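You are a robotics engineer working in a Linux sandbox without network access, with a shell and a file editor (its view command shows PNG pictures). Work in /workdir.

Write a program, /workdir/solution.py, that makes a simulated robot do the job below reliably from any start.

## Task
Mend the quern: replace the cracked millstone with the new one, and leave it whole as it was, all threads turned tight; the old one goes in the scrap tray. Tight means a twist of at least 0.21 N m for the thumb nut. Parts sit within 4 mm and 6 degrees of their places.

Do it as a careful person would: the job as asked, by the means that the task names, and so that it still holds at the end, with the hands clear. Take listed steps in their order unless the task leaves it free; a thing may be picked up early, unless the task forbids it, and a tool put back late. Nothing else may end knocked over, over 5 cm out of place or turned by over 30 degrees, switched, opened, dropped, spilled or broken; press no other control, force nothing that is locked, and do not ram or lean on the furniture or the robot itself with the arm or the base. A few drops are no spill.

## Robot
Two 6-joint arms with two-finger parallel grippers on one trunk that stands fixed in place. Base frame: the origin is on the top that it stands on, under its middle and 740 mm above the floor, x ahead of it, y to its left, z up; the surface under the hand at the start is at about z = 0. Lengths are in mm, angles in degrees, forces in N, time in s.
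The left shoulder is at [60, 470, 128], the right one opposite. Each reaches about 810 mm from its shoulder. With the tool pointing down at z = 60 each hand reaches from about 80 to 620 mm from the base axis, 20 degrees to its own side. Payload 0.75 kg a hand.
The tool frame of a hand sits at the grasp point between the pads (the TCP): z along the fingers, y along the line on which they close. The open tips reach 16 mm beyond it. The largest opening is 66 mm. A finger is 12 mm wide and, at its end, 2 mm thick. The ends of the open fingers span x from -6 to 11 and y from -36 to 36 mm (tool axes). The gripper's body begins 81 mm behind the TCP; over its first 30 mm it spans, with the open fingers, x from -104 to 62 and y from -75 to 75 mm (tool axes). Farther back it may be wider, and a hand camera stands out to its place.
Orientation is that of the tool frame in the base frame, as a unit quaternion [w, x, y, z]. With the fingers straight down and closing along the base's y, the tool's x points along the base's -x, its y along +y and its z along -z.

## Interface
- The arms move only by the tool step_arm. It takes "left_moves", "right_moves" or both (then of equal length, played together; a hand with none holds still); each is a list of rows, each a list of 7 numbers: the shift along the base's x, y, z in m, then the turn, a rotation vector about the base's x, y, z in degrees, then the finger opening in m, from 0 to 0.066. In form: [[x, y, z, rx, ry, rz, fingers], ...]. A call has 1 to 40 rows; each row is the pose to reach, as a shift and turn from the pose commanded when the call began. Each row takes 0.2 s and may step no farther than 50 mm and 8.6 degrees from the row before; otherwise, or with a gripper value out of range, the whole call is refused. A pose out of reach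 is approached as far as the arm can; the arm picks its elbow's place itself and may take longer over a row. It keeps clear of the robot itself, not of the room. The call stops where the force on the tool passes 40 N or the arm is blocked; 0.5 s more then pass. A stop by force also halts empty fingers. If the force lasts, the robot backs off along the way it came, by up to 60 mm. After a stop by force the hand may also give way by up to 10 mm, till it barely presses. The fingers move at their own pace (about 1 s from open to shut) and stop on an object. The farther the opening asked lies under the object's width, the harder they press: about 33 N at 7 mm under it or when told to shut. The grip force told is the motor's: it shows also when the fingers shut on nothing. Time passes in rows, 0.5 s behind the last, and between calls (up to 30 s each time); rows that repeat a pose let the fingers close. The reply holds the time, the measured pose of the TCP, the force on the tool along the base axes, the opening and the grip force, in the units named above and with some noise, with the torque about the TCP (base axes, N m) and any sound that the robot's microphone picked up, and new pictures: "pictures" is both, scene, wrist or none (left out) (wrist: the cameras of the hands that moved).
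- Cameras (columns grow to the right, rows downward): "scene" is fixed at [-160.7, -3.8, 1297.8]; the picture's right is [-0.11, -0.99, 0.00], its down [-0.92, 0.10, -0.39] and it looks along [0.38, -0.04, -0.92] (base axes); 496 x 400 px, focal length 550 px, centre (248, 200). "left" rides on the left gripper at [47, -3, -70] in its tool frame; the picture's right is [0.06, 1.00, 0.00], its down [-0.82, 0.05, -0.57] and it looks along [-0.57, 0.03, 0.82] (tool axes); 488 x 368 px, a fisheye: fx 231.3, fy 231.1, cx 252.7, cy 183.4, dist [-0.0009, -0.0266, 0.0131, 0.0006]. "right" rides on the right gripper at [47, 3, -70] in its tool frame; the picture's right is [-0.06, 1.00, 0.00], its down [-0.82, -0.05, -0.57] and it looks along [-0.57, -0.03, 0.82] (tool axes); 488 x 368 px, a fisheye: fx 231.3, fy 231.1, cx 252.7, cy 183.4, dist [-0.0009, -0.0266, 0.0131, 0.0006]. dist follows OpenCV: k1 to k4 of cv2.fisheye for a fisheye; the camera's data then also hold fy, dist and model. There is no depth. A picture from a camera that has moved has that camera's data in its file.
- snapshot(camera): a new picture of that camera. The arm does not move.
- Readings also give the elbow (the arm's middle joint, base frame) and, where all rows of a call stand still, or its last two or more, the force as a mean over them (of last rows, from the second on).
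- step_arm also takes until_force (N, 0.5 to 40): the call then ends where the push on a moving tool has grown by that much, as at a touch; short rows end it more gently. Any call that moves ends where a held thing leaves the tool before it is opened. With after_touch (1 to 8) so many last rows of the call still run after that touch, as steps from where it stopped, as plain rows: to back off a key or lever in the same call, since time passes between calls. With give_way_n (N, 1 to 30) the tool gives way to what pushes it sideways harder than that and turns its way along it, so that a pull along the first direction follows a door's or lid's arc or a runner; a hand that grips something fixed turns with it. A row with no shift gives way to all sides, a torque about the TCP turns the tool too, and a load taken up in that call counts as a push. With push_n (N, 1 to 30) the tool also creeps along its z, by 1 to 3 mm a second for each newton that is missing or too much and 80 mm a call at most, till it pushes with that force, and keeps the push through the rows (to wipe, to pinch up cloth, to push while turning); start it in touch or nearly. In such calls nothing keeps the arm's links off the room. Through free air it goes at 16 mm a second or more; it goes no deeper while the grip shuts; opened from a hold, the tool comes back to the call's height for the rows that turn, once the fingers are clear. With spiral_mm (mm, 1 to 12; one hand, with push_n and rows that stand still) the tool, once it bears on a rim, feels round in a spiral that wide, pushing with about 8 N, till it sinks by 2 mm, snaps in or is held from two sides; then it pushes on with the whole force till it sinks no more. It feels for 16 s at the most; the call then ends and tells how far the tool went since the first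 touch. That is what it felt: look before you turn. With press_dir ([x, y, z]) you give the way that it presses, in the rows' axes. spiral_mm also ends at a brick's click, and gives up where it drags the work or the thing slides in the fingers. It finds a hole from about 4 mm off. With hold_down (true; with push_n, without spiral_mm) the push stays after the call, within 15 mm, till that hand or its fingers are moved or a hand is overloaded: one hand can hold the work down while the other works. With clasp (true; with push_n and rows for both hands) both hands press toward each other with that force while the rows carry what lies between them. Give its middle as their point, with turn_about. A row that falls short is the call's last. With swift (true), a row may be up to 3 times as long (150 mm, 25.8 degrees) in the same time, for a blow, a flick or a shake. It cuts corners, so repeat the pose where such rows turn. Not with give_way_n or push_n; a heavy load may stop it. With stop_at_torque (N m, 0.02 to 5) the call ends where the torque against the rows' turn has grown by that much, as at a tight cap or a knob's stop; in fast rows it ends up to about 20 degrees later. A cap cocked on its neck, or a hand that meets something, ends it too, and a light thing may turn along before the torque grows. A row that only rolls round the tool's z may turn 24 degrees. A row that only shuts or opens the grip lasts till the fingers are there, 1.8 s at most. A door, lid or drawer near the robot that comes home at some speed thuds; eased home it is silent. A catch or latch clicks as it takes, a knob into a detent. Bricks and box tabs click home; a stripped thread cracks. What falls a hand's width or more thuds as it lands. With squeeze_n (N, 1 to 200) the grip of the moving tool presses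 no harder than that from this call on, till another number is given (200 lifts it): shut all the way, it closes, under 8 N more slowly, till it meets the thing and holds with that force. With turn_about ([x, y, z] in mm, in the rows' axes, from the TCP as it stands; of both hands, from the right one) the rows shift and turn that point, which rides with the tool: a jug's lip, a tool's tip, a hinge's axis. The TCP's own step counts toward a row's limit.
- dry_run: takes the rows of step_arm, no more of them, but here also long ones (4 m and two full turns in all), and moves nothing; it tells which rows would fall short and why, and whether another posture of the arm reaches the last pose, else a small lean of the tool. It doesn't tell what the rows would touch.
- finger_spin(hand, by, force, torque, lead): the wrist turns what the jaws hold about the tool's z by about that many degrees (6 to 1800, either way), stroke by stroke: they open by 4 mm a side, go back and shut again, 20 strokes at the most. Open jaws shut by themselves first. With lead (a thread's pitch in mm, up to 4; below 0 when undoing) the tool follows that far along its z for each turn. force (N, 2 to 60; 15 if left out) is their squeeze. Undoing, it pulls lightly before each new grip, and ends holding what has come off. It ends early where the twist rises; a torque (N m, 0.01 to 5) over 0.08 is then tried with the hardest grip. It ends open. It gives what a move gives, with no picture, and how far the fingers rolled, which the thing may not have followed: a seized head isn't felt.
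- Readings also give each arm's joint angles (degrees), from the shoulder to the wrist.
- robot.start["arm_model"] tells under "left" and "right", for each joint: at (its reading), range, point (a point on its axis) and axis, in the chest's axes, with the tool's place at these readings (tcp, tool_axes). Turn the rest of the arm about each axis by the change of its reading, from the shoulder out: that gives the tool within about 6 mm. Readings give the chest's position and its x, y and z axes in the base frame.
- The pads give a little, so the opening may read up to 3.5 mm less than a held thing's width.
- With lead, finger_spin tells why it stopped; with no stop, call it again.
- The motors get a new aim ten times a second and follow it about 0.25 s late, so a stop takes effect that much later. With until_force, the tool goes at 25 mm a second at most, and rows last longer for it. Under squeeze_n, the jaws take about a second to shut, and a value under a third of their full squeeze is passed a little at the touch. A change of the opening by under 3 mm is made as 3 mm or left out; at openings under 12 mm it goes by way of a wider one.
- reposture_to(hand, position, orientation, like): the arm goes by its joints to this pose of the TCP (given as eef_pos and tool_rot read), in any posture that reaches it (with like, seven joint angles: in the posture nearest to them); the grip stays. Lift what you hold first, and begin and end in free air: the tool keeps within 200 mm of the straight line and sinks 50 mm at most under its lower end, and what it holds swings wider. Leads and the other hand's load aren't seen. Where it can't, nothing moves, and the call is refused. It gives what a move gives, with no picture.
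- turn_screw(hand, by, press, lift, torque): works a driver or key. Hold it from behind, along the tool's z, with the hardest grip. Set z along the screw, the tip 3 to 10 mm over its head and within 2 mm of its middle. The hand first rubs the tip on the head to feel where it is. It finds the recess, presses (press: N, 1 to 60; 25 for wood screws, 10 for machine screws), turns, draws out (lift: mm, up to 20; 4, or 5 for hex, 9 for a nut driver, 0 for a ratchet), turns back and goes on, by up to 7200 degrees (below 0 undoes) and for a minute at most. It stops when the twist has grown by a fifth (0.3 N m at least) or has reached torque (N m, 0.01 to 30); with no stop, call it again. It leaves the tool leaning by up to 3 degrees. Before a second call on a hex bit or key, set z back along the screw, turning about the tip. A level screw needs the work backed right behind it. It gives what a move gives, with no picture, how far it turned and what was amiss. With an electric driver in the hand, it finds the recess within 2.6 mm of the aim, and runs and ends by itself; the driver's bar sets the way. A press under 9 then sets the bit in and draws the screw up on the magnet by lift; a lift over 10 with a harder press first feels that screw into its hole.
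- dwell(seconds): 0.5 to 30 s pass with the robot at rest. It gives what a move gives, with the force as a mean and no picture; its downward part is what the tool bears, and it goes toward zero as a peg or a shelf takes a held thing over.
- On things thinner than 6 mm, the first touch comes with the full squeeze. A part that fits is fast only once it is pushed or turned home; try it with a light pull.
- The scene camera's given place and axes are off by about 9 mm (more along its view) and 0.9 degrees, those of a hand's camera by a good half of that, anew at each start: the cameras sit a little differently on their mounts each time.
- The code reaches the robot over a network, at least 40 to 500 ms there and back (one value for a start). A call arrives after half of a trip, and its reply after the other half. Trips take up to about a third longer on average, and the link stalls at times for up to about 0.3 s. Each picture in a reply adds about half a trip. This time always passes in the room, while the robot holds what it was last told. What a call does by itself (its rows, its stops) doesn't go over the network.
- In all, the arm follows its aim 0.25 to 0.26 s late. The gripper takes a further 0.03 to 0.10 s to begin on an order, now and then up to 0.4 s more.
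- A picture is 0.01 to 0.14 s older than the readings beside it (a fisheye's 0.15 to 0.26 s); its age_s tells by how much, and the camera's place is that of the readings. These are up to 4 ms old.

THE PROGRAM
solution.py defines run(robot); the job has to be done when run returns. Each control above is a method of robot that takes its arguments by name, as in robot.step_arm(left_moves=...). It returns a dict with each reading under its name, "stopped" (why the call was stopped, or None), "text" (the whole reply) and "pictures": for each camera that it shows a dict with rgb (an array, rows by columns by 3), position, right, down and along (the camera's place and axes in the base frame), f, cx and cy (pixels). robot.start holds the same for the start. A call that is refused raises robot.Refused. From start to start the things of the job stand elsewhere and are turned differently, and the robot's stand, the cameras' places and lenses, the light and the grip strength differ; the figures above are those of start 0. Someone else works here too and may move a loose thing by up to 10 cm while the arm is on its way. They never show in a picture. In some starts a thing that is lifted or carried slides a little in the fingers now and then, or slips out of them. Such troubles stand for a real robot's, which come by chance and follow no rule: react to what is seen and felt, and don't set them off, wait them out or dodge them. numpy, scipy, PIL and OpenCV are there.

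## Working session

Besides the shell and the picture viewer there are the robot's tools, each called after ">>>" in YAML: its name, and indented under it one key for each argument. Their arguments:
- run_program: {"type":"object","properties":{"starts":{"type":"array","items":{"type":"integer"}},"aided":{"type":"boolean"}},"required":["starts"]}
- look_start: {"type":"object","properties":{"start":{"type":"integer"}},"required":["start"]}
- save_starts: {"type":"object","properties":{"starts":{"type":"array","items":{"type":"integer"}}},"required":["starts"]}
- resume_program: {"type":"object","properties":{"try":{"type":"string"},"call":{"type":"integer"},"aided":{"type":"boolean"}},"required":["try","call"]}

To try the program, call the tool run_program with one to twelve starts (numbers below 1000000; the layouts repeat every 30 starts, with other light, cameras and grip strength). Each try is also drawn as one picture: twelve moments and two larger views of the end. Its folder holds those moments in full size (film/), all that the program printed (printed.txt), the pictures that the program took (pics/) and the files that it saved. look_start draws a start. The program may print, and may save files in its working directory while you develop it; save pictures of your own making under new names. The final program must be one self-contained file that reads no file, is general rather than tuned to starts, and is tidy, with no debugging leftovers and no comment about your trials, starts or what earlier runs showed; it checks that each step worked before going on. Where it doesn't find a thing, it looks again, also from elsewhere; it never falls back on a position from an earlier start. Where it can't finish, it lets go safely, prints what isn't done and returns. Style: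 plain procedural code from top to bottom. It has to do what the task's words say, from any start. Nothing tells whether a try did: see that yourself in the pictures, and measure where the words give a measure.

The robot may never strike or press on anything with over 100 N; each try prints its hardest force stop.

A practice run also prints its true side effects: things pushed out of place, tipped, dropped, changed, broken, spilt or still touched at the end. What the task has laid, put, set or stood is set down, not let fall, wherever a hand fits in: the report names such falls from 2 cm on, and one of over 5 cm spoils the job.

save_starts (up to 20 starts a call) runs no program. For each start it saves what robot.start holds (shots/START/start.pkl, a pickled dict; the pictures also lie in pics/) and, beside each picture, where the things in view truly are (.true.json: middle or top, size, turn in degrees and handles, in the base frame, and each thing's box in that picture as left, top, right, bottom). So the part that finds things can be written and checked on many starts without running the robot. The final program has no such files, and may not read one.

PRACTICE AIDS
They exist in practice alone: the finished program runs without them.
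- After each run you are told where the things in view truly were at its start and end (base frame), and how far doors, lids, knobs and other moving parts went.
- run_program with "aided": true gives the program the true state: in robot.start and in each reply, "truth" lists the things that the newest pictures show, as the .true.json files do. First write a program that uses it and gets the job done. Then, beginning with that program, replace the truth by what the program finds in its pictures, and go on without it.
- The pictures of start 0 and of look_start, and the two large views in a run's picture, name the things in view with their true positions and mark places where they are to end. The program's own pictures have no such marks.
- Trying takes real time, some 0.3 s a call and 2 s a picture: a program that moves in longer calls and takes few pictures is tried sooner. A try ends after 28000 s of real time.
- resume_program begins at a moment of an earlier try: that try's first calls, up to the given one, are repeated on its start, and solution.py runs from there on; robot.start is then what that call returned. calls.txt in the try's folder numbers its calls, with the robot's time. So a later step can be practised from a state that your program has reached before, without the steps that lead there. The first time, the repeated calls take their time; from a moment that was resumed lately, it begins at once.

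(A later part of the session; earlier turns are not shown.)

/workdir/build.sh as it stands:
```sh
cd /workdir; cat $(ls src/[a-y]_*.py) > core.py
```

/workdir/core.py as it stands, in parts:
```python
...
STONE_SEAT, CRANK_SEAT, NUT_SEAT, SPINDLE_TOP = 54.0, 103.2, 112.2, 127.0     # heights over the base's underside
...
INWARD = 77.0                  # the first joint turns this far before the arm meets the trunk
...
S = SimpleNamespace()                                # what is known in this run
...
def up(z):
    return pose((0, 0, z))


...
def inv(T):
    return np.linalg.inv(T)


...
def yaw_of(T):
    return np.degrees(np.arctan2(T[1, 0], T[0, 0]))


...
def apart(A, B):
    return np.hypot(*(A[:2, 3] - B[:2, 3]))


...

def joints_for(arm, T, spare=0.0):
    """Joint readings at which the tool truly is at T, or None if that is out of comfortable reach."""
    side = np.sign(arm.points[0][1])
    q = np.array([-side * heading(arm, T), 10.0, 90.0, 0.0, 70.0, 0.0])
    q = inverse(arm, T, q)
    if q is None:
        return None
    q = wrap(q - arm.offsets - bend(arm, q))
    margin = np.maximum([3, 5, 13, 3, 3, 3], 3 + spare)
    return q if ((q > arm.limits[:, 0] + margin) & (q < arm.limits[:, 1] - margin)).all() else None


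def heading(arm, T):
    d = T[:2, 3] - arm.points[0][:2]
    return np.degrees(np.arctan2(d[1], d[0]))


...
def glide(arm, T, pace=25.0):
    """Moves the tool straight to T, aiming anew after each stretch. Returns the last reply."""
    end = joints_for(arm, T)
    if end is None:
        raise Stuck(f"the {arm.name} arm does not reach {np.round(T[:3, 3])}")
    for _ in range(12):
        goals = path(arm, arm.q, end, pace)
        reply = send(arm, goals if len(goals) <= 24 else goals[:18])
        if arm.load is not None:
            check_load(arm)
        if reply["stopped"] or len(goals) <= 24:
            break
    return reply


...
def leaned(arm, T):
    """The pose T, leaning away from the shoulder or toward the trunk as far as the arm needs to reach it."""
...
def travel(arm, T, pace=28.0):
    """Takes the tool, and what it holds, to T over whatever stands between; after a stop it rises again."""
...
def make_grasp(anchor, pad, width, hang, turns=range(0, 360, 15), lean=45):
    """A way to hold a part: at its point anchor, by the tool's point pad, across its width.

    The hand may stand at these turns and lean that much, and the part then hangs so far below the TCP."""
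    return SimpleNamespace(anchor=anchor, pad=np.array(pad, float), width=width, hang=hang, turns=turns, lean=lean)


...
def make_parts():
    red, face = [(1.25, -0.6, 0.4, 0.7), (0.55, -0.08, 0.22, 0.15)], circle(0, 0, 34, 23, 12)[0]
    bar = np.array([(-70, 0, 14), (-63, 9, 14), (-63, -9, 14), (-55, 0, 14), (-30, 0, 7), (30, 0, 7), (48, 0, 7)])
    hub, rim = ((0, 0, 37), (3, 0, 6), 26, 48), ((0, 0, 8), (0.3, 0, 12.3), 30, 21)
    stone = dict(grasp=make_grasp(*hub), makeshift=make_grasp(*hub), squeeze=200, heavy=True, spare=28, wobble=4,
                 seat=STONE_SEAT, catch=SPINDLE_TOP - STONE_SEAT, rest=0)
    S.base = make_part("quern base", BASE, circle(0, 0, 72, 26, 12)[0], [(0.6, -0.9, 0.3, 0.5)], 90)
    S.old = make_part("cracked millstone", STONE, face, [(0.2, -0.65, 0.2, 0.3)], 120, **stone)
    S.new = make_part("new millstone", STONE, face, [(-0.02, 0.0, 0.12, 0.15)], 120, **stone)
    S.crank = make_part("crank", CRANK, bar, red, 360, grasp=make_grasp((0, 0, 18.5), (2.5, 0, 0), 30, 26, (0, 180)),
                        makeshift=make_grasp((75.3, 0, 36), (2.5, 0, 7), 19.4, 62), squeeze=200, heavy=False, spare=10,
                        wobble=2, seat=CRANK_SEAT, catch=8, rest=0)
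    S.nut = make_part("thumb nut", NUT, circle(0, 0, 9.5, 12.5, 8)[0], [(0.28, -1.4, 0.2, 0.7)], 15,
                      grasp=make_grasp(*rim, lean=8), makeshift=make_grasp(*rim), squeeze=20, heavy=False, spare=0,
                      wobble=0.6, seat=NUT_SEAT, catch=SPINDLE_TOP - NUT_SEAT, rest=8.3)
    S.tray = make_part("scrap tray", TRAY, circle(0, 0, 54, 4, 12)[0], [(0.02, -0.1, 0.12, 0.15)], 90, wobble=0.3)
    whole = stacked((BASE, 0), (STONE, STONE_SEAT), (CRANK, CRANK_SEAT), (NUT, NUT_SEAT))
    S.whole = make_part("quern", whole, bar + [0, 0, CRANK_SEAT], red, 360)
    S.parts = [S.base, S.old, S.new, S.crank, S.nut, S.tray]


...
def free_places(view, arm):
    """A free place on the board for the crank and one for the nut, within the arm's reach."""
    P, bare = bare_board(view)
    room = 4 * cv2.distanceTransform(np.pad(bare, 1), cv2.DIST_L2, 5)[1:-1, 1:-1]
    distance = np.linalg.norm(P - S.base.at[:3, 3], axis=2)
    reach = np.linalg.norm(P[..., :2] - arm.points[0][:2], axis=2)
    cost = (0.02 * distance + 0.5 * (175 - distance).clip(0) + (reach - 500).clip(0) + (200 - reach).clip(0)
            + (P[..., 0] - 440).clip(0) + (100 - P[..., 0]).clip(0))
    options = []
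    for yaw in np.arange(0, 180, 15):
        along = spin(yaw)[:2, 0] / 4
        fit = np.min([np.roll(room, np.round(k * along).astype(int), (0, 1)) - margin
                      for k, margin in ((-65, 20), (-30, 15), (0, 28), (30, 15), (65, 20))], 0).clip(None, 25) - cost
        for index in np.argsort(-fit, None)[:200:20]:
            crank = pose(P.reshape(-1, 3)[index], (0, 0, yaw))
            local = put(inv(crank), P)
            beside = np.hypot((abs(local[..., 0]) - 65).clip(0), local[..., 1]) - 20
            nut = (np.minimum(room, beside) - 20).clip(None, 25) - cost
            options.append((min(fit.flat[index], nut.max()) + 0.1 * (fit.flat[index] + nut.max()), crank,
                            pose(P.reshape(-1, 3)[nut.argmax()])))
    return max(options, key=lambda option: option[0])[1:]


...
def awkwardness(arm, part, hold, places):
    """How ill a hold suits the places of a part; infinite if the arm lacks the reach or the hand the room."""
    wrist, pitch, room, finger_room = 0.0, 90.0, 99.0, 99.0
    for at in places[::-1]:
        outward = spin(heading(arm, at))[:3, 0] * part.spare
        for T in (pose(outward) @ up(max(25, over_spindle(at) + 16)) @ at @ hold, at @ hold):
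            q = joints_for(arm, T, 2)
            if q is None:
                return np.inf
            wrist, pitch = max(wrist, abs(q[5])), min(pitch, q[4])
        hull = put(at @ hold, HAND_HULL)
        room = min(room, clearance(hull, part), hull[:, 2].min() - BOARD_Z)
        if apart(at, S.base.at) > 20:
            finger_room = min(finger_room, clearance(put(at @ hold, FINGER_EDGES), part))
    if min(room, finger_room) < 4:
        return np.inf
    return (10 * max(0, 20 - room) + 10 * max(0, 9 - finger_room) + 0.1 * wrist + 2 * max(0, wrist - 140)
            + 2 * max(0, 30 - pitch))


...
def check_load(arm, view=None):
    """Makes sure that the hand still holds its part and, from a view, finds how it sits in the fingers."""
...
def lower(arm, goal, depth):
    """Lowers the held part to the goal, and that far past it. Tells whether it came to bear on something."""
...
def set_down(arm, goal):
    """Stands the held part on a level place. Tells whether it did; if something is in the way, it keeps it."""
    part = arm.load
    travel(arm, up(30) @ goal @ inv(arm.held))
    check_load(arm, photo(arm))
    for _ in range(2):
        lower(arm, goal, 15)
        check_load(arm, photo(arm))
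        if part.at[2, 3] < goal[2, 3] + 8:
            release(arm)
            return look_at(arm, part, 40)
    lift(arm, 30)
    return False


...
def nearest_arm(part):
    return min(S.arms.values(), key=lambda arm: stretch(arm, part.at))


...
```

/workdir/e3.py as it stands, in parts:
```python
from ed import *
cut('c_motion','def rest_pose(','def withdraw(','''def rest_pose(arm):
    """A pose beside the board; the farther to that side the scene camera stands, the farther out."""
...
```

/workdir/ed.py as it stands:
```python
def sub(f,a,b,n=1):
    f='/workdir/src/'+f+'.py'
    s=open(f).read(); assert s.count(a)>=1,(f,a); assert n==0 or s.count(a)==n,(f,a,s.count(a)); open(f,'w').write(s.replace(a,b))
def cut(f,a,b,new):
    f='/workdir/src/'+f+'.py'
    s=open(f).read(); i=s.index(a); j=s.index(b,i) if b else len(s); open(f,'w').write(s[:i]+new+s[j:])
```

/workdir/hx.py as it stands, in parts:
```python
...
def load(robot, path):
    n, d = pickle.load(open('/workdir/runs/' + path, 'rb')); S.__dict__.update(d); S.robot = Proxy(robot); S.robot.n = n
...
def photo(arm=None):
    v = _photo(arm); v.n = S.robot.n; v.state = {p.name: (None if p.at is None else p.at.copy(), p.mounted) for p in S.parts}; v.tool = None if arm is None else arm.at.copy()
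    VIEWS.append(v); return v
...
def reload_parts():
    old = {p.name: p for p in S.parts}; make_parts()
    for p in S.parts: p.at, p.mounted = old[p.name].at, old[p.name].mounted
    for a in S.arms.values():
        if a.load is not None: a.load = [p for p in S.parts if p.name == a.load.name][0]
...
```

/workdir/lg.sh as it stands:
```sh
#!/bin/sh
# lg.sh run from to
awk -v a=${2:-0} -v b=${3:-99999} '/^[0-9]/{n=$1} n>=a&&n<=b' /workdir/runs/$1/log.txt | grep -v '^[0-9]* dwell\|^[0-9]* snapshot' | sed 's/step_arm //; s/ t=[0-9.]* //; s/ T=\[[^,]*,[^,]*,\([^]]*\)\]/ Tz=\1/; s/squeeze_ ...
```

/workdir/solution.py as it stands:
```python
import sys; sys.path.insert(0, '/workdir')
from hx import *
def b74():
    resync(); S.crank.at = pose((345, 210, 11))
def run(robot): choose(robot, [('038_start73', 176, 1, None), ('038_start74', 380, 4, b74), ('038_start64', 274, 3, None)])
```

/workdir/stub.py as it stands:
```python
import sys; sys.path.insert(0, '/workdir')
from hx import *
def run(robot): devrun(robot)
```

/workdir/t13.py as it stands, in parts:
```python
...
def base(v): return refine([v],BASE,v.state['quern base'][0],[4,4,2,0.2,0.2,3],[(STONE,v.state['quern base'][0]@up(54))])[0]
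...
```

View /workdir/runs/039_start74/film.png

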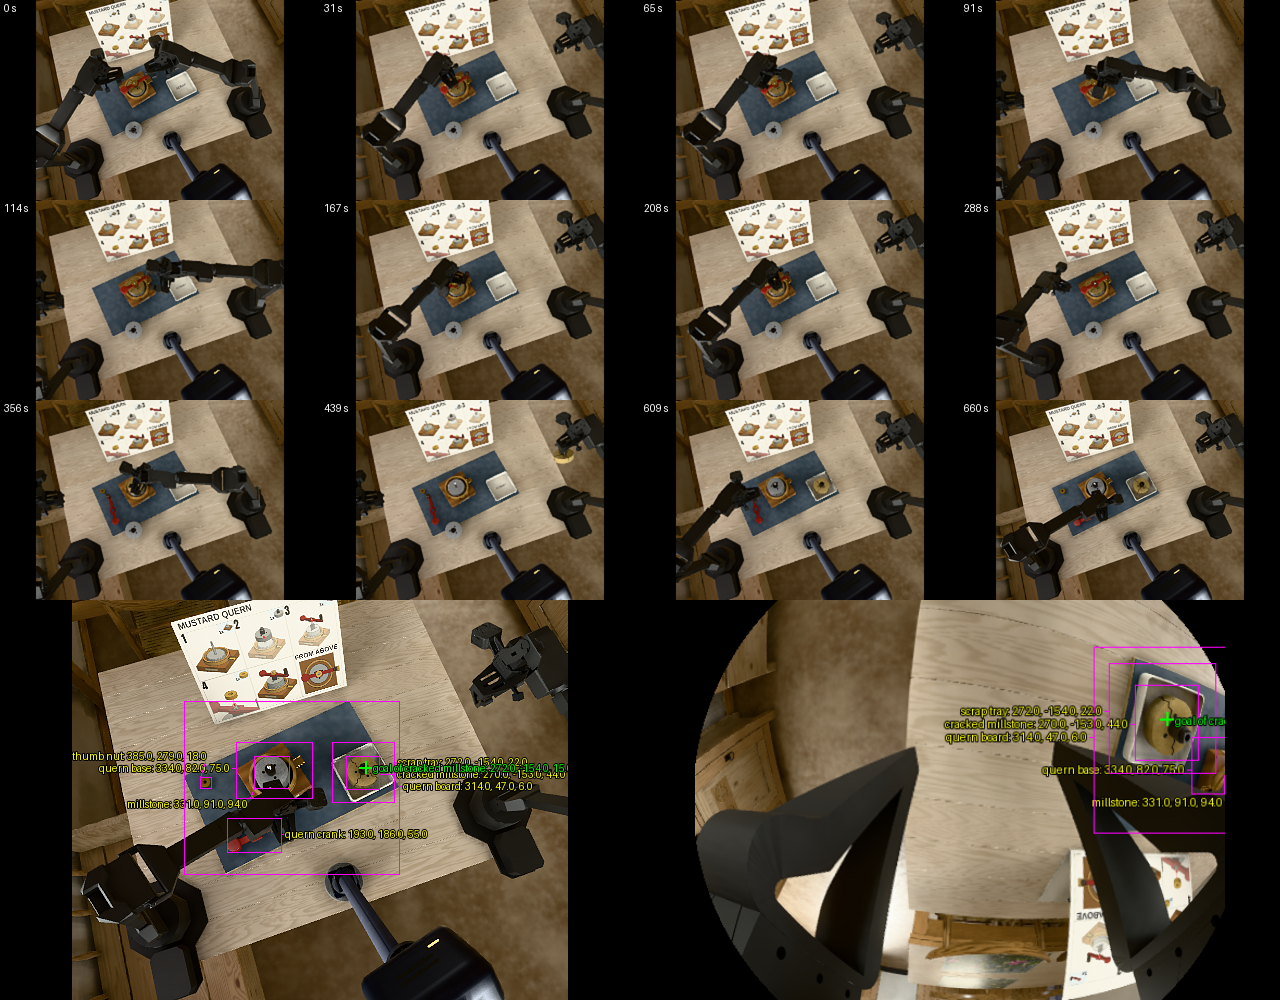

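```bash
cd /workdir; export OMP_NUM_THREADS=1; python3 - <<'E'
from ed import *
sub('b_pose','''    """Joint readings at which the tool truly is at T, or None if that is out of comfortable reach."""''',
 '''    """Joint readings at which the tool truly is at T, or None if a joint has not so many degrees to spare."""''')
sub('b_pose','def joints_for(arm, T, spare=0.0):','def joints_for(arm, T, spare=3.0):')
sub('b_pose','margin = np.maximum([3, 5, 13, 3, 3, 3], 3 + spare)','margin = np.maximum([0, 5, 13, 0, 0, 0], spare)')
sub('g_hands','q = joints_for(arm, T, 2)','q = joints_for(arm, T, 5)')
sub('c_motion','    end = joints_for(arm, T)\n','    end = joints_for(arm, T, 1)\n')
sub('f_parts','''                        makeshift=make_grasp((75.3, 0, 36), (2.5, 0, 7), 19.4, 62), squeeze=200, heavy=False, spare=10,
                        wobble=2, seat=CRANK_SEAT, catch=8, rest=0)''','''                        makeshift=make_grasp((75.3, 0, 36), (2.5, 0, 7), 19.4, 75, (70, 90, 110, 250, 270, 290)),
                        squeeze=200, heavy=False, spare=10, wobble=2, seat=CRANK_SEAT, catch=8, rest=0)''')
sub('f_parts','''    reach = np.linalg.norm(P[..., :2] - arm.points[0][:2], axis=2)
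''','''    ahead, inward = np.moveaxis((P - arm.points[0])[..., :2] * [1, -np.sign(arm.points[0][1])], 2, 0)
    reach, swing = np.hypot(ahead, inward), np.degrees(np.arctan2(inward, ahead))
''')
sub('f_parts','''            + (P[..., 0] - 440).clip(0) + (100 - P[..., 0]).clip(0))''','''            + (P[..., 0] - 440).clip(0) + (100 - P[..., 0]).clip(0) + 6 * (swing - INWARD + 10).clip(0))''')
sub('g_hands','''    travel(arm, up(30) @ goal @ inv(arm.held))
    check_load(arm, photo(arm))
    for _ in range(2):
        lower(arm, goal, 15)
''','''    travel(arm, leaned(arm, up(30) @ goal @ inv(arm.held)))
    check_load(arm, photo(arm))
    for _ in range(2):
        lower(arm, leaned(arm, goal @ inv(arm.held)) @ arm.held, 15)
''')
E
sh build.sh; cat > t15.py <<'E'
from hx import *
import glob,io
class R: f=io.StringIO()
for d in sorted(glob.glob('runs/03[4-8]*')):
    try: n,dd=pickle.load(open(f'{d}/ck_0.pkl','rb')); V=pickle.load(open(f'{d}/views.pkl','rb'))
    except FileNotFoundError: continue
    S.__dict__.update(dd); S.robot=R; reload_parts()
    v=[v for v in V if v.arm is None and v.n>n]
    if not v: continue
    a=nearest_arm(S.base); c,nn=free_places(v[0],a)
    old=''
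    try: old=pickle.load(open(f'{d}/ck_1.pkl','rb'))[1]; old=f"{old['crank_place'][:2,3]} {yaw_of(old['crank_place']):.0f} {old['nut'].at[:2,3]}"
    except FileNotFoundError: pass
    print(d[5:],a.name,c[:2,3],round(yaw_of(c)),nn[:2,3],round(heading(a,c)),round(heading(a,nn)),round(apart(c,S.base.at)),round(apart(nn,S.base.at)),'|',old)
E
python3 t15.py
```

```text
034_start30 right [ 416. -172.] 90 [ 356. -176.] 40 45 199 178 | [ 416. -172.] 90 [ 354.9 -176. ]
034_start31 left [356. 228.] 150 [244. 212.] -39 -54 179 176 | [356. 228.] 150 [244.4 213.4]
034_start38 left [344. 216.] 45 [424. 204.] -42 -36 175 175 | [344. 216.] 45 [424.6 203.7]
034_start47 left [228. 148.] 75 [376. 184.] -62 -42 175 175 | [228. 148.] 75 [375.2 183. ]
035_start32 left [396. 196.] 0 [240. 224.] -39 -54 161 177 | [396. 196.] 0 [240.5 224.5]
035_start33 left [432. 192.] 105 [248. 260.] -37 -48 200 224 | [432. 192.] 105 [246.9 260.6]
035_start39 left [364. 204.] 0 [216. 144.] -41 -64 175 162 | [364. 204.] 0 [216.2 144.2]
035_start40 left [172. 208.] 90 [368. 236.] -67 -37 175 175 | [168. 204.] 90 [365.7 236.8]
035_start41 right [ 420. -124.] 75 [ 436. -240.] 44 31 168 264 | [ 420. -124.] 75 [ 433.9 -240.8]
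035_start46 left [416. 192.] 105 [336. 236.] -38 -40 176 177 | [416. 192.] 105 [334.4 236.2]
038_start32 left [392. 216.] 15 [244. 224.] -37 -53 177 175 | [392. 216.] 15 [244.5 223.9]
038_start64 left [300. 224.] 0 [436. 208.] -46 -35 185 176 | [300. 224.] 0 [435.8 209.5]
038_start65 right [ 412. -232.] 120 [ 236. -148.] 34 61 194 159 | [ 412. -232.] 120 [ 235.9 -148.5]
038_start69 left [364. 204.] 0 [216. 152.] -41 -64 175 168 | [364. 204.] 0 [216.5 152.9]
038_start71 right [ 432. -132.] 90 [ 380. -236.] 42 36 182 232 | [ 432. -132.] 90 [ 378.4 -237.4]
038_start73 left [396. 188.] 90 [328. 264.] -40 -38 175 196 | [396. 188.] 90 [327.8 264.8]
038_start74 left [260. 252.] 0 [384. 280.] -47 -30 175 195 | [260. 252.] 0 [383.1 280.1]
038_start78 left [348. 244.] 0 [216. 232.] -38 -57 175 176 | [348. 244.] 0 [216.  233.6]
```

>>> resume_program:
  try: "038_start74"
  call: 380
  aided: true

```text
start 74: the program ran to its end; ended at 951 s after 238 calls; force stops 0; side effects: none; picture: runs/040_start74/film.png
truly, at the start (base frame, mm): quern base middle [335.0, 81.0, 75.0], turned -75.0 degrees; millstone middle [117.0, 173.0, 36.0], turned 174.0 degrees; quern crank middle [333.0, 88.0, 140.0], turned -75.0 degrees; thumb nut middle [333.0, 90.0, 130.0], turned -75.0 degrees; cracked millstone middle [333.0, 90.0, 94.0], turned -75.0 degrees; scrap top [272.0, -154.0, 15.0], turned -82.0 degrees; scrap tray middle [272.0, -154.0, 22.0], turned -82.0 degrees; quern board middle [314.0, 47.0, 6.0], turned -82.0 degrees; quern leaflet middle [654.0, 0.0, 133.0], turned -90.0 degrees
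truly, at the end (base frame, mm): quern base middle [333.0, 82.0, 75.0], turned -76.0 degrees; millstone middle [331.0, 92.0, 94.0], turned -75.0 degrees; quern crank middle [331.0, 90.0, 139.0], turned -75.0 degrees; thumb nut middle [331.0, 91.0, 130.0], turned 159.0 degrees; cracked millstone middle [270.0, -153.0, 44.0], turned -67.0 degrees; scrap top [272.0, -154.0, 15.0], turned -82.0 degrees; scrap tray middle [272.0, -154.0, 22.0], turned -82.0 degrees
resuming 038_start74 380 4
CHECKPOINT 5 445
CHECKPOINT 6 581
mended
calls 586 real 518 cpu 5
```

```bash
cd /workdir; sh lg.sh 040_start74 357 480 170 | grep -v "truth\|quern seen" | head -130
```

```text
357 l rows=12 at=[420. 210.1 164.7] tilt=[0.4 0.7] j7=-32.6 F=[-2.6, 2.3, -1.3] Tz= 0.01 w=51.6/0.0
358 l rows=3 at=[421.5 205.9 141.2] tilt=[ 0.1 -0.2] j7=-32.2 F=[0.4, -0.6, 3.0] Tz= -0.01 w=51.6/0.0
 crank seen 0.75 [346.5 211. 12.6] yaw 0.3 tilt 0.1 change [ 1.5 1. 1.6 0. -0.1 0.3]
361 l rows=5 at=[421.7 207. 80.6] tilt=[ 0.1 -0.1] j7=-32.1 F=[0.6, -0.6, 2.3] Tz= 0.02 w=51.6/0.0
 crank seen 0.73 [346.8 210.7 12. ] yaw 0.1 tilt 0.5 change [ 0.3 -0.3 -0.7 -0.5 0.1 -0.2]
364 l rows=4 at=[423.6 209.8 57.8] tilt=[-0.6 0.1] j7=-33.2 F=[0.4, -0.3, 2.0] Tz= -0.01 w=51.6/0.0
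365 l rows=2 at=[423. 209.8 53.8] tilt=[-0.4 0.4] j7=-32.5 F=[-0.9, 1.3, 1.9] Tz= 0.02 w=51.6/0.1
366 l rows=2 at=[422.5 208.7 53.7] tilt=[-0.4 0.2] j7=-32.6 F=[2.4, -1.5, -1.5] Tz= 0.07 w=51.6/0.1
 crank seen 0.73 [346.6 210.6 11.2] yaw 0.1 tilt 0.6 change [-0.2 -0.1 -0.8 -0.1 -0.1 -0. ]
369 l rows=2 at=[422.4 208.9 54. ] tilt=[-0.3 0.1] j7=-32.8 F=[3.7, -2.9, -0.4] Tz= 0.01 w=19.4/32.9
370 l rows=3 at=[420.7 210. 58.5] tilt=[0.2 0.7] j7=-32.6 F=[-0.1, -0.1, -4.2] Tz= 0.01 w=19.4/33.1
371 l rows=5 at=[422.8 208.7 78.7] tilt=[-0.2 -0. ] j7=-32.6 F=[1.2, -0.4, -6.0] Tz= -0.01 w=19.4/32.7
 crank seen 0.74 [346.9 210.1 35.6] yaw -0.2 tilt 0.4 change [-0.3 -0.2 -0.7 0.4 0.5 -0.3]
374 l rows=7 at=[422. 209.5 229.9] tilt=[-0.5 -0.5] j7=-32.7 F=[-4.2, 3.0, -4.5] Tz= 0.03 w=19.4/32.9
375 l rows=23 at=[198. 266.6 234.4] tilt=[-0.4 -0.6] j7=77.9 F=[1.2, -3.7, -1.3] Tz= 0.0 w=19.4/33.2
376 l rows=11 at=[195.9 269. 84.3] tilt=[0.9 0.4] j7=78.0 F=[-0.2, 0.2, 0.0] Tz= 0.01 w=19.4/32.9
 crank seen 0.73 [194.2 193.6 38.8] yaw 90.1 tilt 1.0 change [ 0.1 0.1 -0.3 0.3 -0.1 0.2]
379 l rows=5 at=[197.8 268.1 66.4] tilt=[0.1 0.1] j7=77.4 F=[-0.5, 0.1, 0.7] Tz= -0.03 w=19.4/33.2
380 l rows=3 at=[197.8 268.2 60.9] tilt=[0.2 0.3] j7=77.3 F=[0.6, 0.1, 0.2] Tz= -0.04 w=19.4/33.2
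381 l rows=2 at=[197.3 268.2 56.9] tilt=[0.4 0. ] j7=78.3 F=[1.0, 0.1, 0.7] Tz= 0.0 w=19.4/32.9
382 l rows=2 at=[197.9 267.3 54.7] tilt=[ 0.1 -0.1] j7=77.9 F=[-1.5, 1.1, 11.1] Tz= 0.03 w=19.4/32.8
383 l rows=2 at=[198. 267.3 54.7] tilt=[ 0.1 -0.1] j7=77.9 F=[-1.7, 2.2, 8.5] Tz= 0.0 w=19.4/32.7
 crank seen 0.74 [196.8 191.1 11.1] yaw 90.3 tilt 0.1 change [ 0.1 -0.2 0.5 0.1 0. 0.2]
386 l rows=2 at=[198.2 267.1 54.2] tilt=[ 0.2 -0.4] j7=78.3 F=[0.7, 0.4, 1.3] Tz= 0.01 w=52.6/0.1
387 l rows=4 at=[196.9 268.2 98.8] tilt=[-0.4 -0.6] j7=77.7 F=[0.8, -0.3, -2.5] Tz= 0.0 w=52.6/0.2
 crank seen 0.73 [196.3 192.1 12.4] yaw 90.3 tilt 0.7 change [-0.5 1. 1.2 0.2 -0.6 0.1]
390 l rows=4 at=[196.4 268.9 172.8] tilt=[-1. -0.9] j7=77.6 F=[-0.8, -0.4, -2.3] Tz= -0.01 w=52.6/0.0
391 l rows=16 at=[195.3 193.8 167.7] tilt=[ 0.4 -0.6] j7=156.3 F=[-1.2, 1.7, -2.1] Tz= 0.0 w=52.6/0.0
392 l rows=5 at=[196.3 193.1 117.3] tilt=[ 0. -0.7] j7=156.6 F=[-0.1, -0.6, 2.1] Tz= 0.01 w=52.6/0.0
 crank seen 0.79 [195.9 190.7 11.2] yaw 90.0 tilt 1.0 change [-0.4 -1.5 -1.2 -1. -0.2 -0.3]
395 l rows=6 at=[196.7 192.2 56.3] tilt=[-0.7 -0.9] j7=156.5 F=[0.1, -0.1, 2.4] Tz= -0.03 w=52.6/0.1
 crank seen 0.68 [196. 189.9 10.9] yaw 90.0 tilt 1.5 change [ 0.1 -0.8 -0.3 -0.7 0. -0. ]
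398 l rows=4 at=[196. 193.7 32.3] tilt=[-1.4 -0.7] j7=155.2 F=[0.6, -1.1, 0.8] Tz= 0.0 w=52.6/0.1
399 l rows=2 at=[195.9 194.3 28.9] tilt=[-0.9 -0.4] j7=155.6 F=[0.0, 1.0, 1.5] Tz= 0.0 w=52.6/0.1
400 l rows=2 at=[194.9 192.6 28.2] tilt=[-0.9 -0.8] j7=156.5 F=[0.4, -0.5, 0.4] Tz= 0.01 w=52.6/0.0
401 l rows=2 at=[195.8 191.6 31.8] tilt=[-1.7 -1.1] j7=156.3 F=[1.5, -3.1, -0.9] Tz= -0.02 w=52.6/0.0
402 l rows=2 at=[196.2 192.5 29.6] tilt=[-1.4 -0.8] j7=155.9 F=[0.3, -0.9, 1.9] Tz= -0.01 w=52.6/0.1
 crank seen 0.67 [196.1 190. 9.9] yaw 90.1 tilt 1.6 change [ 0. 0.1 -1.1 -0.3 0.5 0.1]
405 l rows=2 at=[195.8 192.6 29.3] tilt=[-1.4 -0.7] j7=155.7 F=[-1.5, 2.7, 4.5] Tz= 0.01 w=29.5/33.6
406 l rows=3 at=[194.5 195.3 38.8] tilt=[-1.4 -0.8] j7=155.7 F=[0.5, -1.2, -3.6] Tz= 0.01 w=29.5/32.8
407 l rows=4 at=[196.2 191.7 57.9] tilt=[-1.4 -0.6] j7=155.6 F=[0.4, -2.3, -3.7] Tz= 0.02 w=29.5/33.7
 crank seen 0.74 [196.5 189.2 38.8] yaw 90.4 tilt 1.3 change [-0.2 0.3 -0.6 0.4 0.2 -0. ]
410 l rows=6 at=[195.9 191.1 180.4] tilt=[-1.9 -0.9] j7=155.9 F=[0.3, 0.0, -3.6] Tz= 0.01 w=29.5/32.9
411 l rows=18 at=[265.8 139.5 176.8] tilt=[-0.5 -0.2] j7=65.2 F=[-2.3, 3.7, -3.5] Tz= 0.0 w=29.5/32.8
412 l rows=16 at=[331.7 90.2 175.3] tilt=[0.4 1.1] j7=-18.2 F=[-2.4, 4.7, -2.9] Tz= 0.02 w=29.5/33.0
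413 l rows=2 at=[331.7 90.3 170.6] tilt=[0.4 1.1] j7=-18.3 F=[3.0, -4.7, -1.0] Tz= 0.03 w=29.5/32.7
 crank seen 0.68 [330.9 91.9 150.1] yaw -74.1 tilt 0.6 change [-0.1 -0.1 -0.5 -0.9 -0.2 -0.1]
 new millstone seen 0.96 [329.5 92.6 64.6] yaw -73.9 tilt 0.1 change [-0.2 0.3 0. -0. -0. 0. ]
416 l rows=2 at=[330.7 89.5 171.6] tilt=[0.5 0.5] j7=-18.0 F=[3.5, -3.8, -2.2] Tz= -0.01 w=29.5/33.1
417 l rows=3 at=[330.3 91.4 166. ] tilt=[0.9 0.8] j7=-17.7 F=[5.2, -6.4, -0.5] Tz= -0.01 w=29.5/33.3
 crank seen 0.68 [329.6 93.3 145.5] yaw -74.0 tilt 0.9 change [-0.1 -0. -0. -0.8 0.1 -0.2]
 new millstone seen 0.91 [329.8 92.7 64.9] yaw -73.9 tilt 0.1 change [-0.1 0.2 0. -0. -0. 0. ]
 hover [ 0.2 -0.7 -1.4 0.9 0.1 0.1]
420 l rows=3 at=[330.2 91.3 159. ] tilt=[1.8 1.1] j7=-17.1 F=[-0.8, 1.9, -1.5] Tz= 0.03 w=29.5/32.7
421 l rows=2 at=[330. 90.7 154.6] tilt=[2.3 1.1] j7=-17.3 F=[0.9, -0.4, -0.8] Tz= 0.0 w=29.5/32.9
422 l rows=2 at=[330.5 89.4 151.4] tilt=[1.9 0.7] j7=-17.2 F=[3.4, -4.9, -1.3] Tz= 0.04 w=29.5/33.0
423 l rows=2 at=[331.1 91.2 146.5] tilt=[1.8 0.9] j7=-17.4 F=[3.4, -5.0, -0.7] Tz= 0.01 w=29.5/33.2
424 l rows=2 at=[331.2 91.5 147. ] tilt=[1.6 0.9] j7=-17.5 F=[1.0, -3.3, -3.9] Tz= -0.02 w=29.5/33.1
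425 l rows=2 at=[329.9 91.4 147.9] tilt=[1.8 1.1] j7=-17.4 F=[0.7, 0.1, -3.6] Tz= 0.0 w=29.5/32.9
426 l rows=2 at=[328.7 90.6 148.2] tilt=[2. 0.8] j7=-16.7 F=[1.4, -1.9, -2.0] Tz= 0.0 w=29.5/33.3
427 l rows=2 at=[329.5 89.8 149. ] tilt=[1.7 0.5] j7=-17.2 F=[2.4, -2.5, -2.8] Tz= -0.01 w=29.5/32.5
428 l rows=2 at=[330.4 89.9 149. ] tilt=[1.5 0.5] j7=-17.3 F=[2.0, -4.0, -2.0] Tz= -0.01 w=29.5/33.0
429 l rows=2 at=[330.4 91.1 149.5] tilt=[1.7 0.7] j7=-17.1 F=[-0.5, 0.6, -3.8] Tz= -0.03 w=29.5/33.5
 crank seen 0.66 [329.7 93.2 130.2] yaw -73.7 tilt 0.9 change [-0.1 0.1 0.9 -0.7 0. -0. ]
 new millstone seen 0.95 [329.6 92.4 64.7] yaw -73.9 tilt 0.1 change [0.1 0. 0. 0. 0. 0. ]
 hover [-0.1 -0.8 -2.2 0.9 0. -0.2]
432 l rows=2 at=[329.9 90.2 146.5] tilt=[2.3 1. ] j7=-16.8 F=[-3.1, 5.0, -4.1] Tz= -0.03 w=29.5/33.1
433 l rows=2 at=[331. 89.4 146. ] tilt=[2.1 0.8] j7=-17.1 F=[-0.4, -1.3, -0.7] Tz= 0.02 w=29.5/32.8
434 l rows=2 at=[330.9 89.7 142.6] tilt=[2.7 0.5] j7=-16.8 F=[0.3, 0.3, 0.5] Tz= 0.02 w=29.5/33.5
435 l rows=2 at=[330.2 90.4 140.4] tilt=[2.6 1. ] j7=-17.0 F=[2.1, -2.3, -0.2] Tz= -0.02 w=29.5/32.8
436 l rows=2 at=[330.1 89.9 137.6] tilt=[2.4 1. ] j7=-17.1 F=[0.5, -0.8, -0.9] Tz= -0.06 w=29.5/33.6
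437 l rows=2 at=[329.6 89.7 133.2] tilt=[2.6 0.8] j7=-16.9 F=[1.1, -1.3, 2.3] Tz= 0.02 w=29.5/32.8
438 l rows=2 at=[329.8 89.6 132.8] tilt=[2.2 0.5] j7=-16.9 F=[0.1, 1.0, 10.1] Tz= -0.01 w=29.5/32.9
439 l rows=2 at=[329.7 89.6 132.9] tilt=[2.3 0.5] j7=-17.0 F=[-2.6, 3.2, 3.0] Tz= 0.02 w=29.5/33.6
 crank seen 0.66 [329.4 91.7 112.7] yaw -74.4 tilt 1.4 change [ 0.2 -0.3 -0.4 -1.2 0.3 -0.4]
 new millstone seen 0.96 [329.8 92.3 64.6] yaw -73.9 tilt 0.1 change [-0. -0.1 0. 0.1 -0. 0. ]
 slip_on 0 True -1.2327809062822297
442 l rows=2 at=[329.9 90. 130.9] tilt=[2.4 0.6] j7=-17.0 F=[0.7, -1.1, 1.3] Tz= 0.0 w=52.6/0.1
443 l rows=4 at=[330.1 90.5 172.7] tilt=[2.8 0.5] j7=-17.0 F=[0.9, -1.1, -2.6] Tz= -0.02 w=52.6/0.0
 crank seen 0.80 [329.1 91.9 112.6] yaw -74.4 tilt 0.0 change [-0.6 -0.3 -1.3 -0. -0. -0.5]
 CHECKPOINT 5 445
446 l rows=2 at=[329.5 91.1 194.8] tilt=[2.5 0.4] j7=-17.0 F=[-0.5, 1.1, -1.6] Tz= -0.01 w=52.6/0.0
447 l rows=9 at=[384.2 280.1 198.3] tilt=[-0.4 -0.5] j7=2.4 F=[4.5, -2.7, 0.5] Tz= 0.01 w=52.6/0.0
448 l rows=7 at=[382.9 280.1 116.1] tilt=[-0.3 -0.3] j7=2.2 F=[0.3, 0.8, 2.4] Tz= 0.01 w=52.6/0.1
 thumb nut seen 0.82 [382.8 280.7 10.8] yaw 105.1 tilt 0.1 change [-0.3 0.5 0.6 -0. -0. -0. ]
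451 l rows=5 at=[383.1 280.3 55.4] tilt=[ 0. -0.] j7=2.5 F=[-0.2, -0.2, 1.6] Tz= -0.01 w=52.6/0.0
 thumb nut seen 0.75 [383.9 280.1 10.4] yaw 105.1 tilt 0.1 change [ 1.1 -0.6 -0.4 -0. -0. 0. ]
454 l rows=4 at=[383.7 280. 34.5] tilt=[ 0. -0.1] j7=2.6 F=[0.5, -0.3, 1.9] Tz= -0.02 w=52.6/0.1
455 l rows=2 at=[382.9 281.3 28.8] tilt=[0.4 0.4] j7=2.2 F=[-1.3, 1.7, 0.9] Tz= -0.02 w=52.6/0.1
456 l rows=2 at=[384. 280.6 31.4] tilt=[0. 0.1] j7=2.4 F=[1.7, -1.0, -2.2] Tz= 0.03 w=52.6/0.1
 thumb nut seen 0.82 [383.9 280.2 10.6] yaw 105.1 tilt 0.2 change [ 0. 0.1 0.2 -0. -0. -0. ]
459squeeze_n=20 l rows=2 at=[384.5 280.2 31.8] tilt=[-0.2 -0.2] j7=2.4 F=[2.0, -0.6, -0.1] Tz= -0.02 w=29.0/18.8
460 l rows=3 at=[382.5 281.2 40.3] tilt=[ 0. -0.1] j7=2.5 F=[0.3, -0.5, -2.6] Tz= -0.02 w=29.0/18.3
461 l rows=4 at=[384.6 279.9 58.1] tilt=[-0.1 -0.1] j7=2.4 F=[0.0, -0.8, -2.2] Tz= 0.0 w=29.0/18.0
 thumb nut seen 0.68 [384.9 279.9 36.6] yaw 105.1 tilt 0.2 change [ 0.2 0.4 -1. -0. -0. -0. ]
464 l rows=7 at=[384.6 280. 199.2] tilt=[-0.4 -0.1] j7=2.1 F=[0.2, 0.0, -2.4] Tz= -0.02 w=29.0/18.1
465 l rows=8 at=[331.4 91.6 197.2] tilt=[0.1 0. ] j7=1.3 F=[-3.2, 4.6, -3.3] Tz= 0.0 w=29.0/18.4
466 l rows=3 at=[331. 90.8 175. ] tilt=[-0.1 -0.2] j7=1.9 F=[3.7, -6.1, 0.7] Tz= -0.03 w=29.0/18.3
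 thumb nut seen 0.77 [330.8 91.1 152.3] yaw 80.4 tilt 0.1 change [ 0.1 -0.2 -0.2 0. 0. -0. ]
469 l rows=2 at=[330. 91.9 174.9] tilt=[-0.1 -0.2] j7=1.9 F=[4.2, -4.3, 0.5] Tz= 0.0 w=29.0/18.9
470 l rows=3 at=[330.4 91.8 168.3] tilt=[-0.3 -0.2] j7=1.8 F=[3.5, -4.5, 0.0] Tz= 0.04 w=29.0/18.6
 thumb nut seen 0.90 [330.2 92.3 146. ] yaw 80.5 tilt 0.2 change [-0.2 0.2 0.2 0. 0. -0. ]
 hover [-0.1 0.1 -2.4 0.2 0.1 -0. ]
473 l rows=2 at=[329.8 92.3 165. ] tilt=[ 0.1 -0.3] j7=1.7 F=[-0.9, 0.4, 1.1] Tz= 0.0 w=29.0/18.4
474 l rows=2 at=[330. 92.2 161.7] tilt=[ 0.1 -0.2] j7=1.8 F=[0.6, -0.8, 1.1] Tz= -0.06 w=29.0/18.5
475 l rows=2 at=[330.2 91.7 157.4] tilt=[-0.2 -0. ] j7=2.1 F=[0.4, -0.7, 1.7] Tz= 0.01 w=29.0/18.6
476 l rows=2 at=[330.4 91.1 154.3] tilt=[-0.1 0.1] j7=1.9 F=[2.0, -3.1, 2.1] Tz= 0.01 w=29.0/18.3
477 l rows=2 at=[330.5 90.8 153.2] tilt=[-0.3 -0.2] j7=2.0 F=[4.7, -6.9, 1.1] Tz= 0.01 w=29.0/17.8
478 l rows=2 at=[330.4 91. 153.1] tilt=[-0.7 -0.5] j7=2.0 F=[3.9, -6.2, 7.9] Tz= 0.01 w=29.0/18.0
479 l rows=2 at=[330.4 91. 153. ] tilt=[-0.7 -0.5] j7=1.9 F=[1.4, -2.8, 8.3] Tz= 0.03 w=29.0/18.7
480 l rows=2 at=[330.4 91. 153. ] tilt=[-0.5 -0.4] j7=1.7 F=[-1.5, 1.6, 3.4] Tz= 0.05 w=29.0/18.2
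```

>>> resume_program:
  try: "038_start73"
  call: 176
  aided: true

```text
start 73: the program ran to its end; ended at 764 s after 322 calls; force stops 0; side effects: none; picture: runs/041_start73/film.png
truly, at the start (base frame, mm): quern base middle [253.0, 71.0, 75.0], turned -83.0 degrees; millstone middle [185.0, 324.0, 40.0], turned 13.0 degrees; quern crank middle [252.0, 79.0, 140.0], turned -83.0 degrees; thumb nut middle [252.0, 81.0, 130.0], turned -83.0 degrees; cracked millstone middle [252.0, 81.0, 94.0], turned -83.0 degrees; scrap top [222.0, -131.0, 15.0], turned -91.0 degrees; quern board middle [297.0, 61.0, 6.0], turned -91.0 degrees; quern leaflet middle [600.0, 62.0, 133.0], turned -93.0 degrees
truly, at the end (base frame, mm): quern base middle [252.0, 71.0, 75.0], turned -83.0 degrees; millstone middle [251.0, 81.0, 94.0], turned -83.0 degrees; quern crank middle [251.0, 80.0, 139.0], turned -83.0 degrees; thumb nut middle [251.0, 81.0, 130.0], turned -180.0 degrees; cracked millstone middle [223.0, -130.0, 44.0], turned 180.0 degrees; scrap top [222.0, -130.0, 15.0], turned -91.0 degrees; scrap tray middle [222.0, -130.0, 22.0], turned -91.0 degrees
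resuming 038_start73 176 1
CHECKPOINT 2 213
CHECKPOINT 3 262
CHECKPOINT 4 315
CHECKPOINT 5 363
CHECKPOINT 6 492
mended
calls 497 real 854 cpu 13
```

>>> resume_program:
  try: "038_start64"
  call: 274
  aided: true

```text
start 64: the program ran to its end; ended at 796 s after 246 calls; force stops 0; side effects: none; picture: runs/042_start64/film.png
truly, at the start (base frame, mm): quern base middle [360.0, 40.0, 75.0], turned -85.0 degrees; millstone middle [164.0, 147.0, 39.0], turned -139.0 degrees; quern crank middle [360.0, 47.0, 140.0], turned -85.0 degrees; thumb nut middle [359.0, 49.0, 130.0], turned -85.0 degrees; cracked millstone middle [359.0, 49.0, 94.0], turned -85.0 degrees; scrap top [265.0, -178.0, 15.0], turned -89.0 degrees; scrap tray middle [265.0, -178.0, 22.0], turned -89.0 degrees; quern board middle [331.0, 16.0, 6.0], turned -89.0 degrees; quern leaflet middle [654.0, 7.0, 133.0], turned -86.0 degrees
truly, at the end (base frame, mm): quern base middle [358.0, 42.0, 75.0], turned -85.0 degrees; millstone middle [357.0, 53.0, 94.0], turned -85.0 degrees; quern crank middle [357.0, 51.0, 139.0], turned -85.0 degrees; thumb nut middle [357.0, 52.0, 130.0], turned 148.0 degrees; cracked millstone middle [264.0, -173.0, 44.0], turned -89.0 degrees; scrap top [265.0, -177.0, 15.0], turned -89.0 degrees; scrap tray middle [265.0, -177.0, 22.0], turned -89.0 degrees
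resuming 038_start64 274 3
CHECKPOINT 4 334
CHECKPOINT 5 381
CHECKPOINT 6 514
mended
calls 519 real 676 cpu 10
```

```bash
cd /workdir; cp stub.py solution.py
```

```text
(no output)
```

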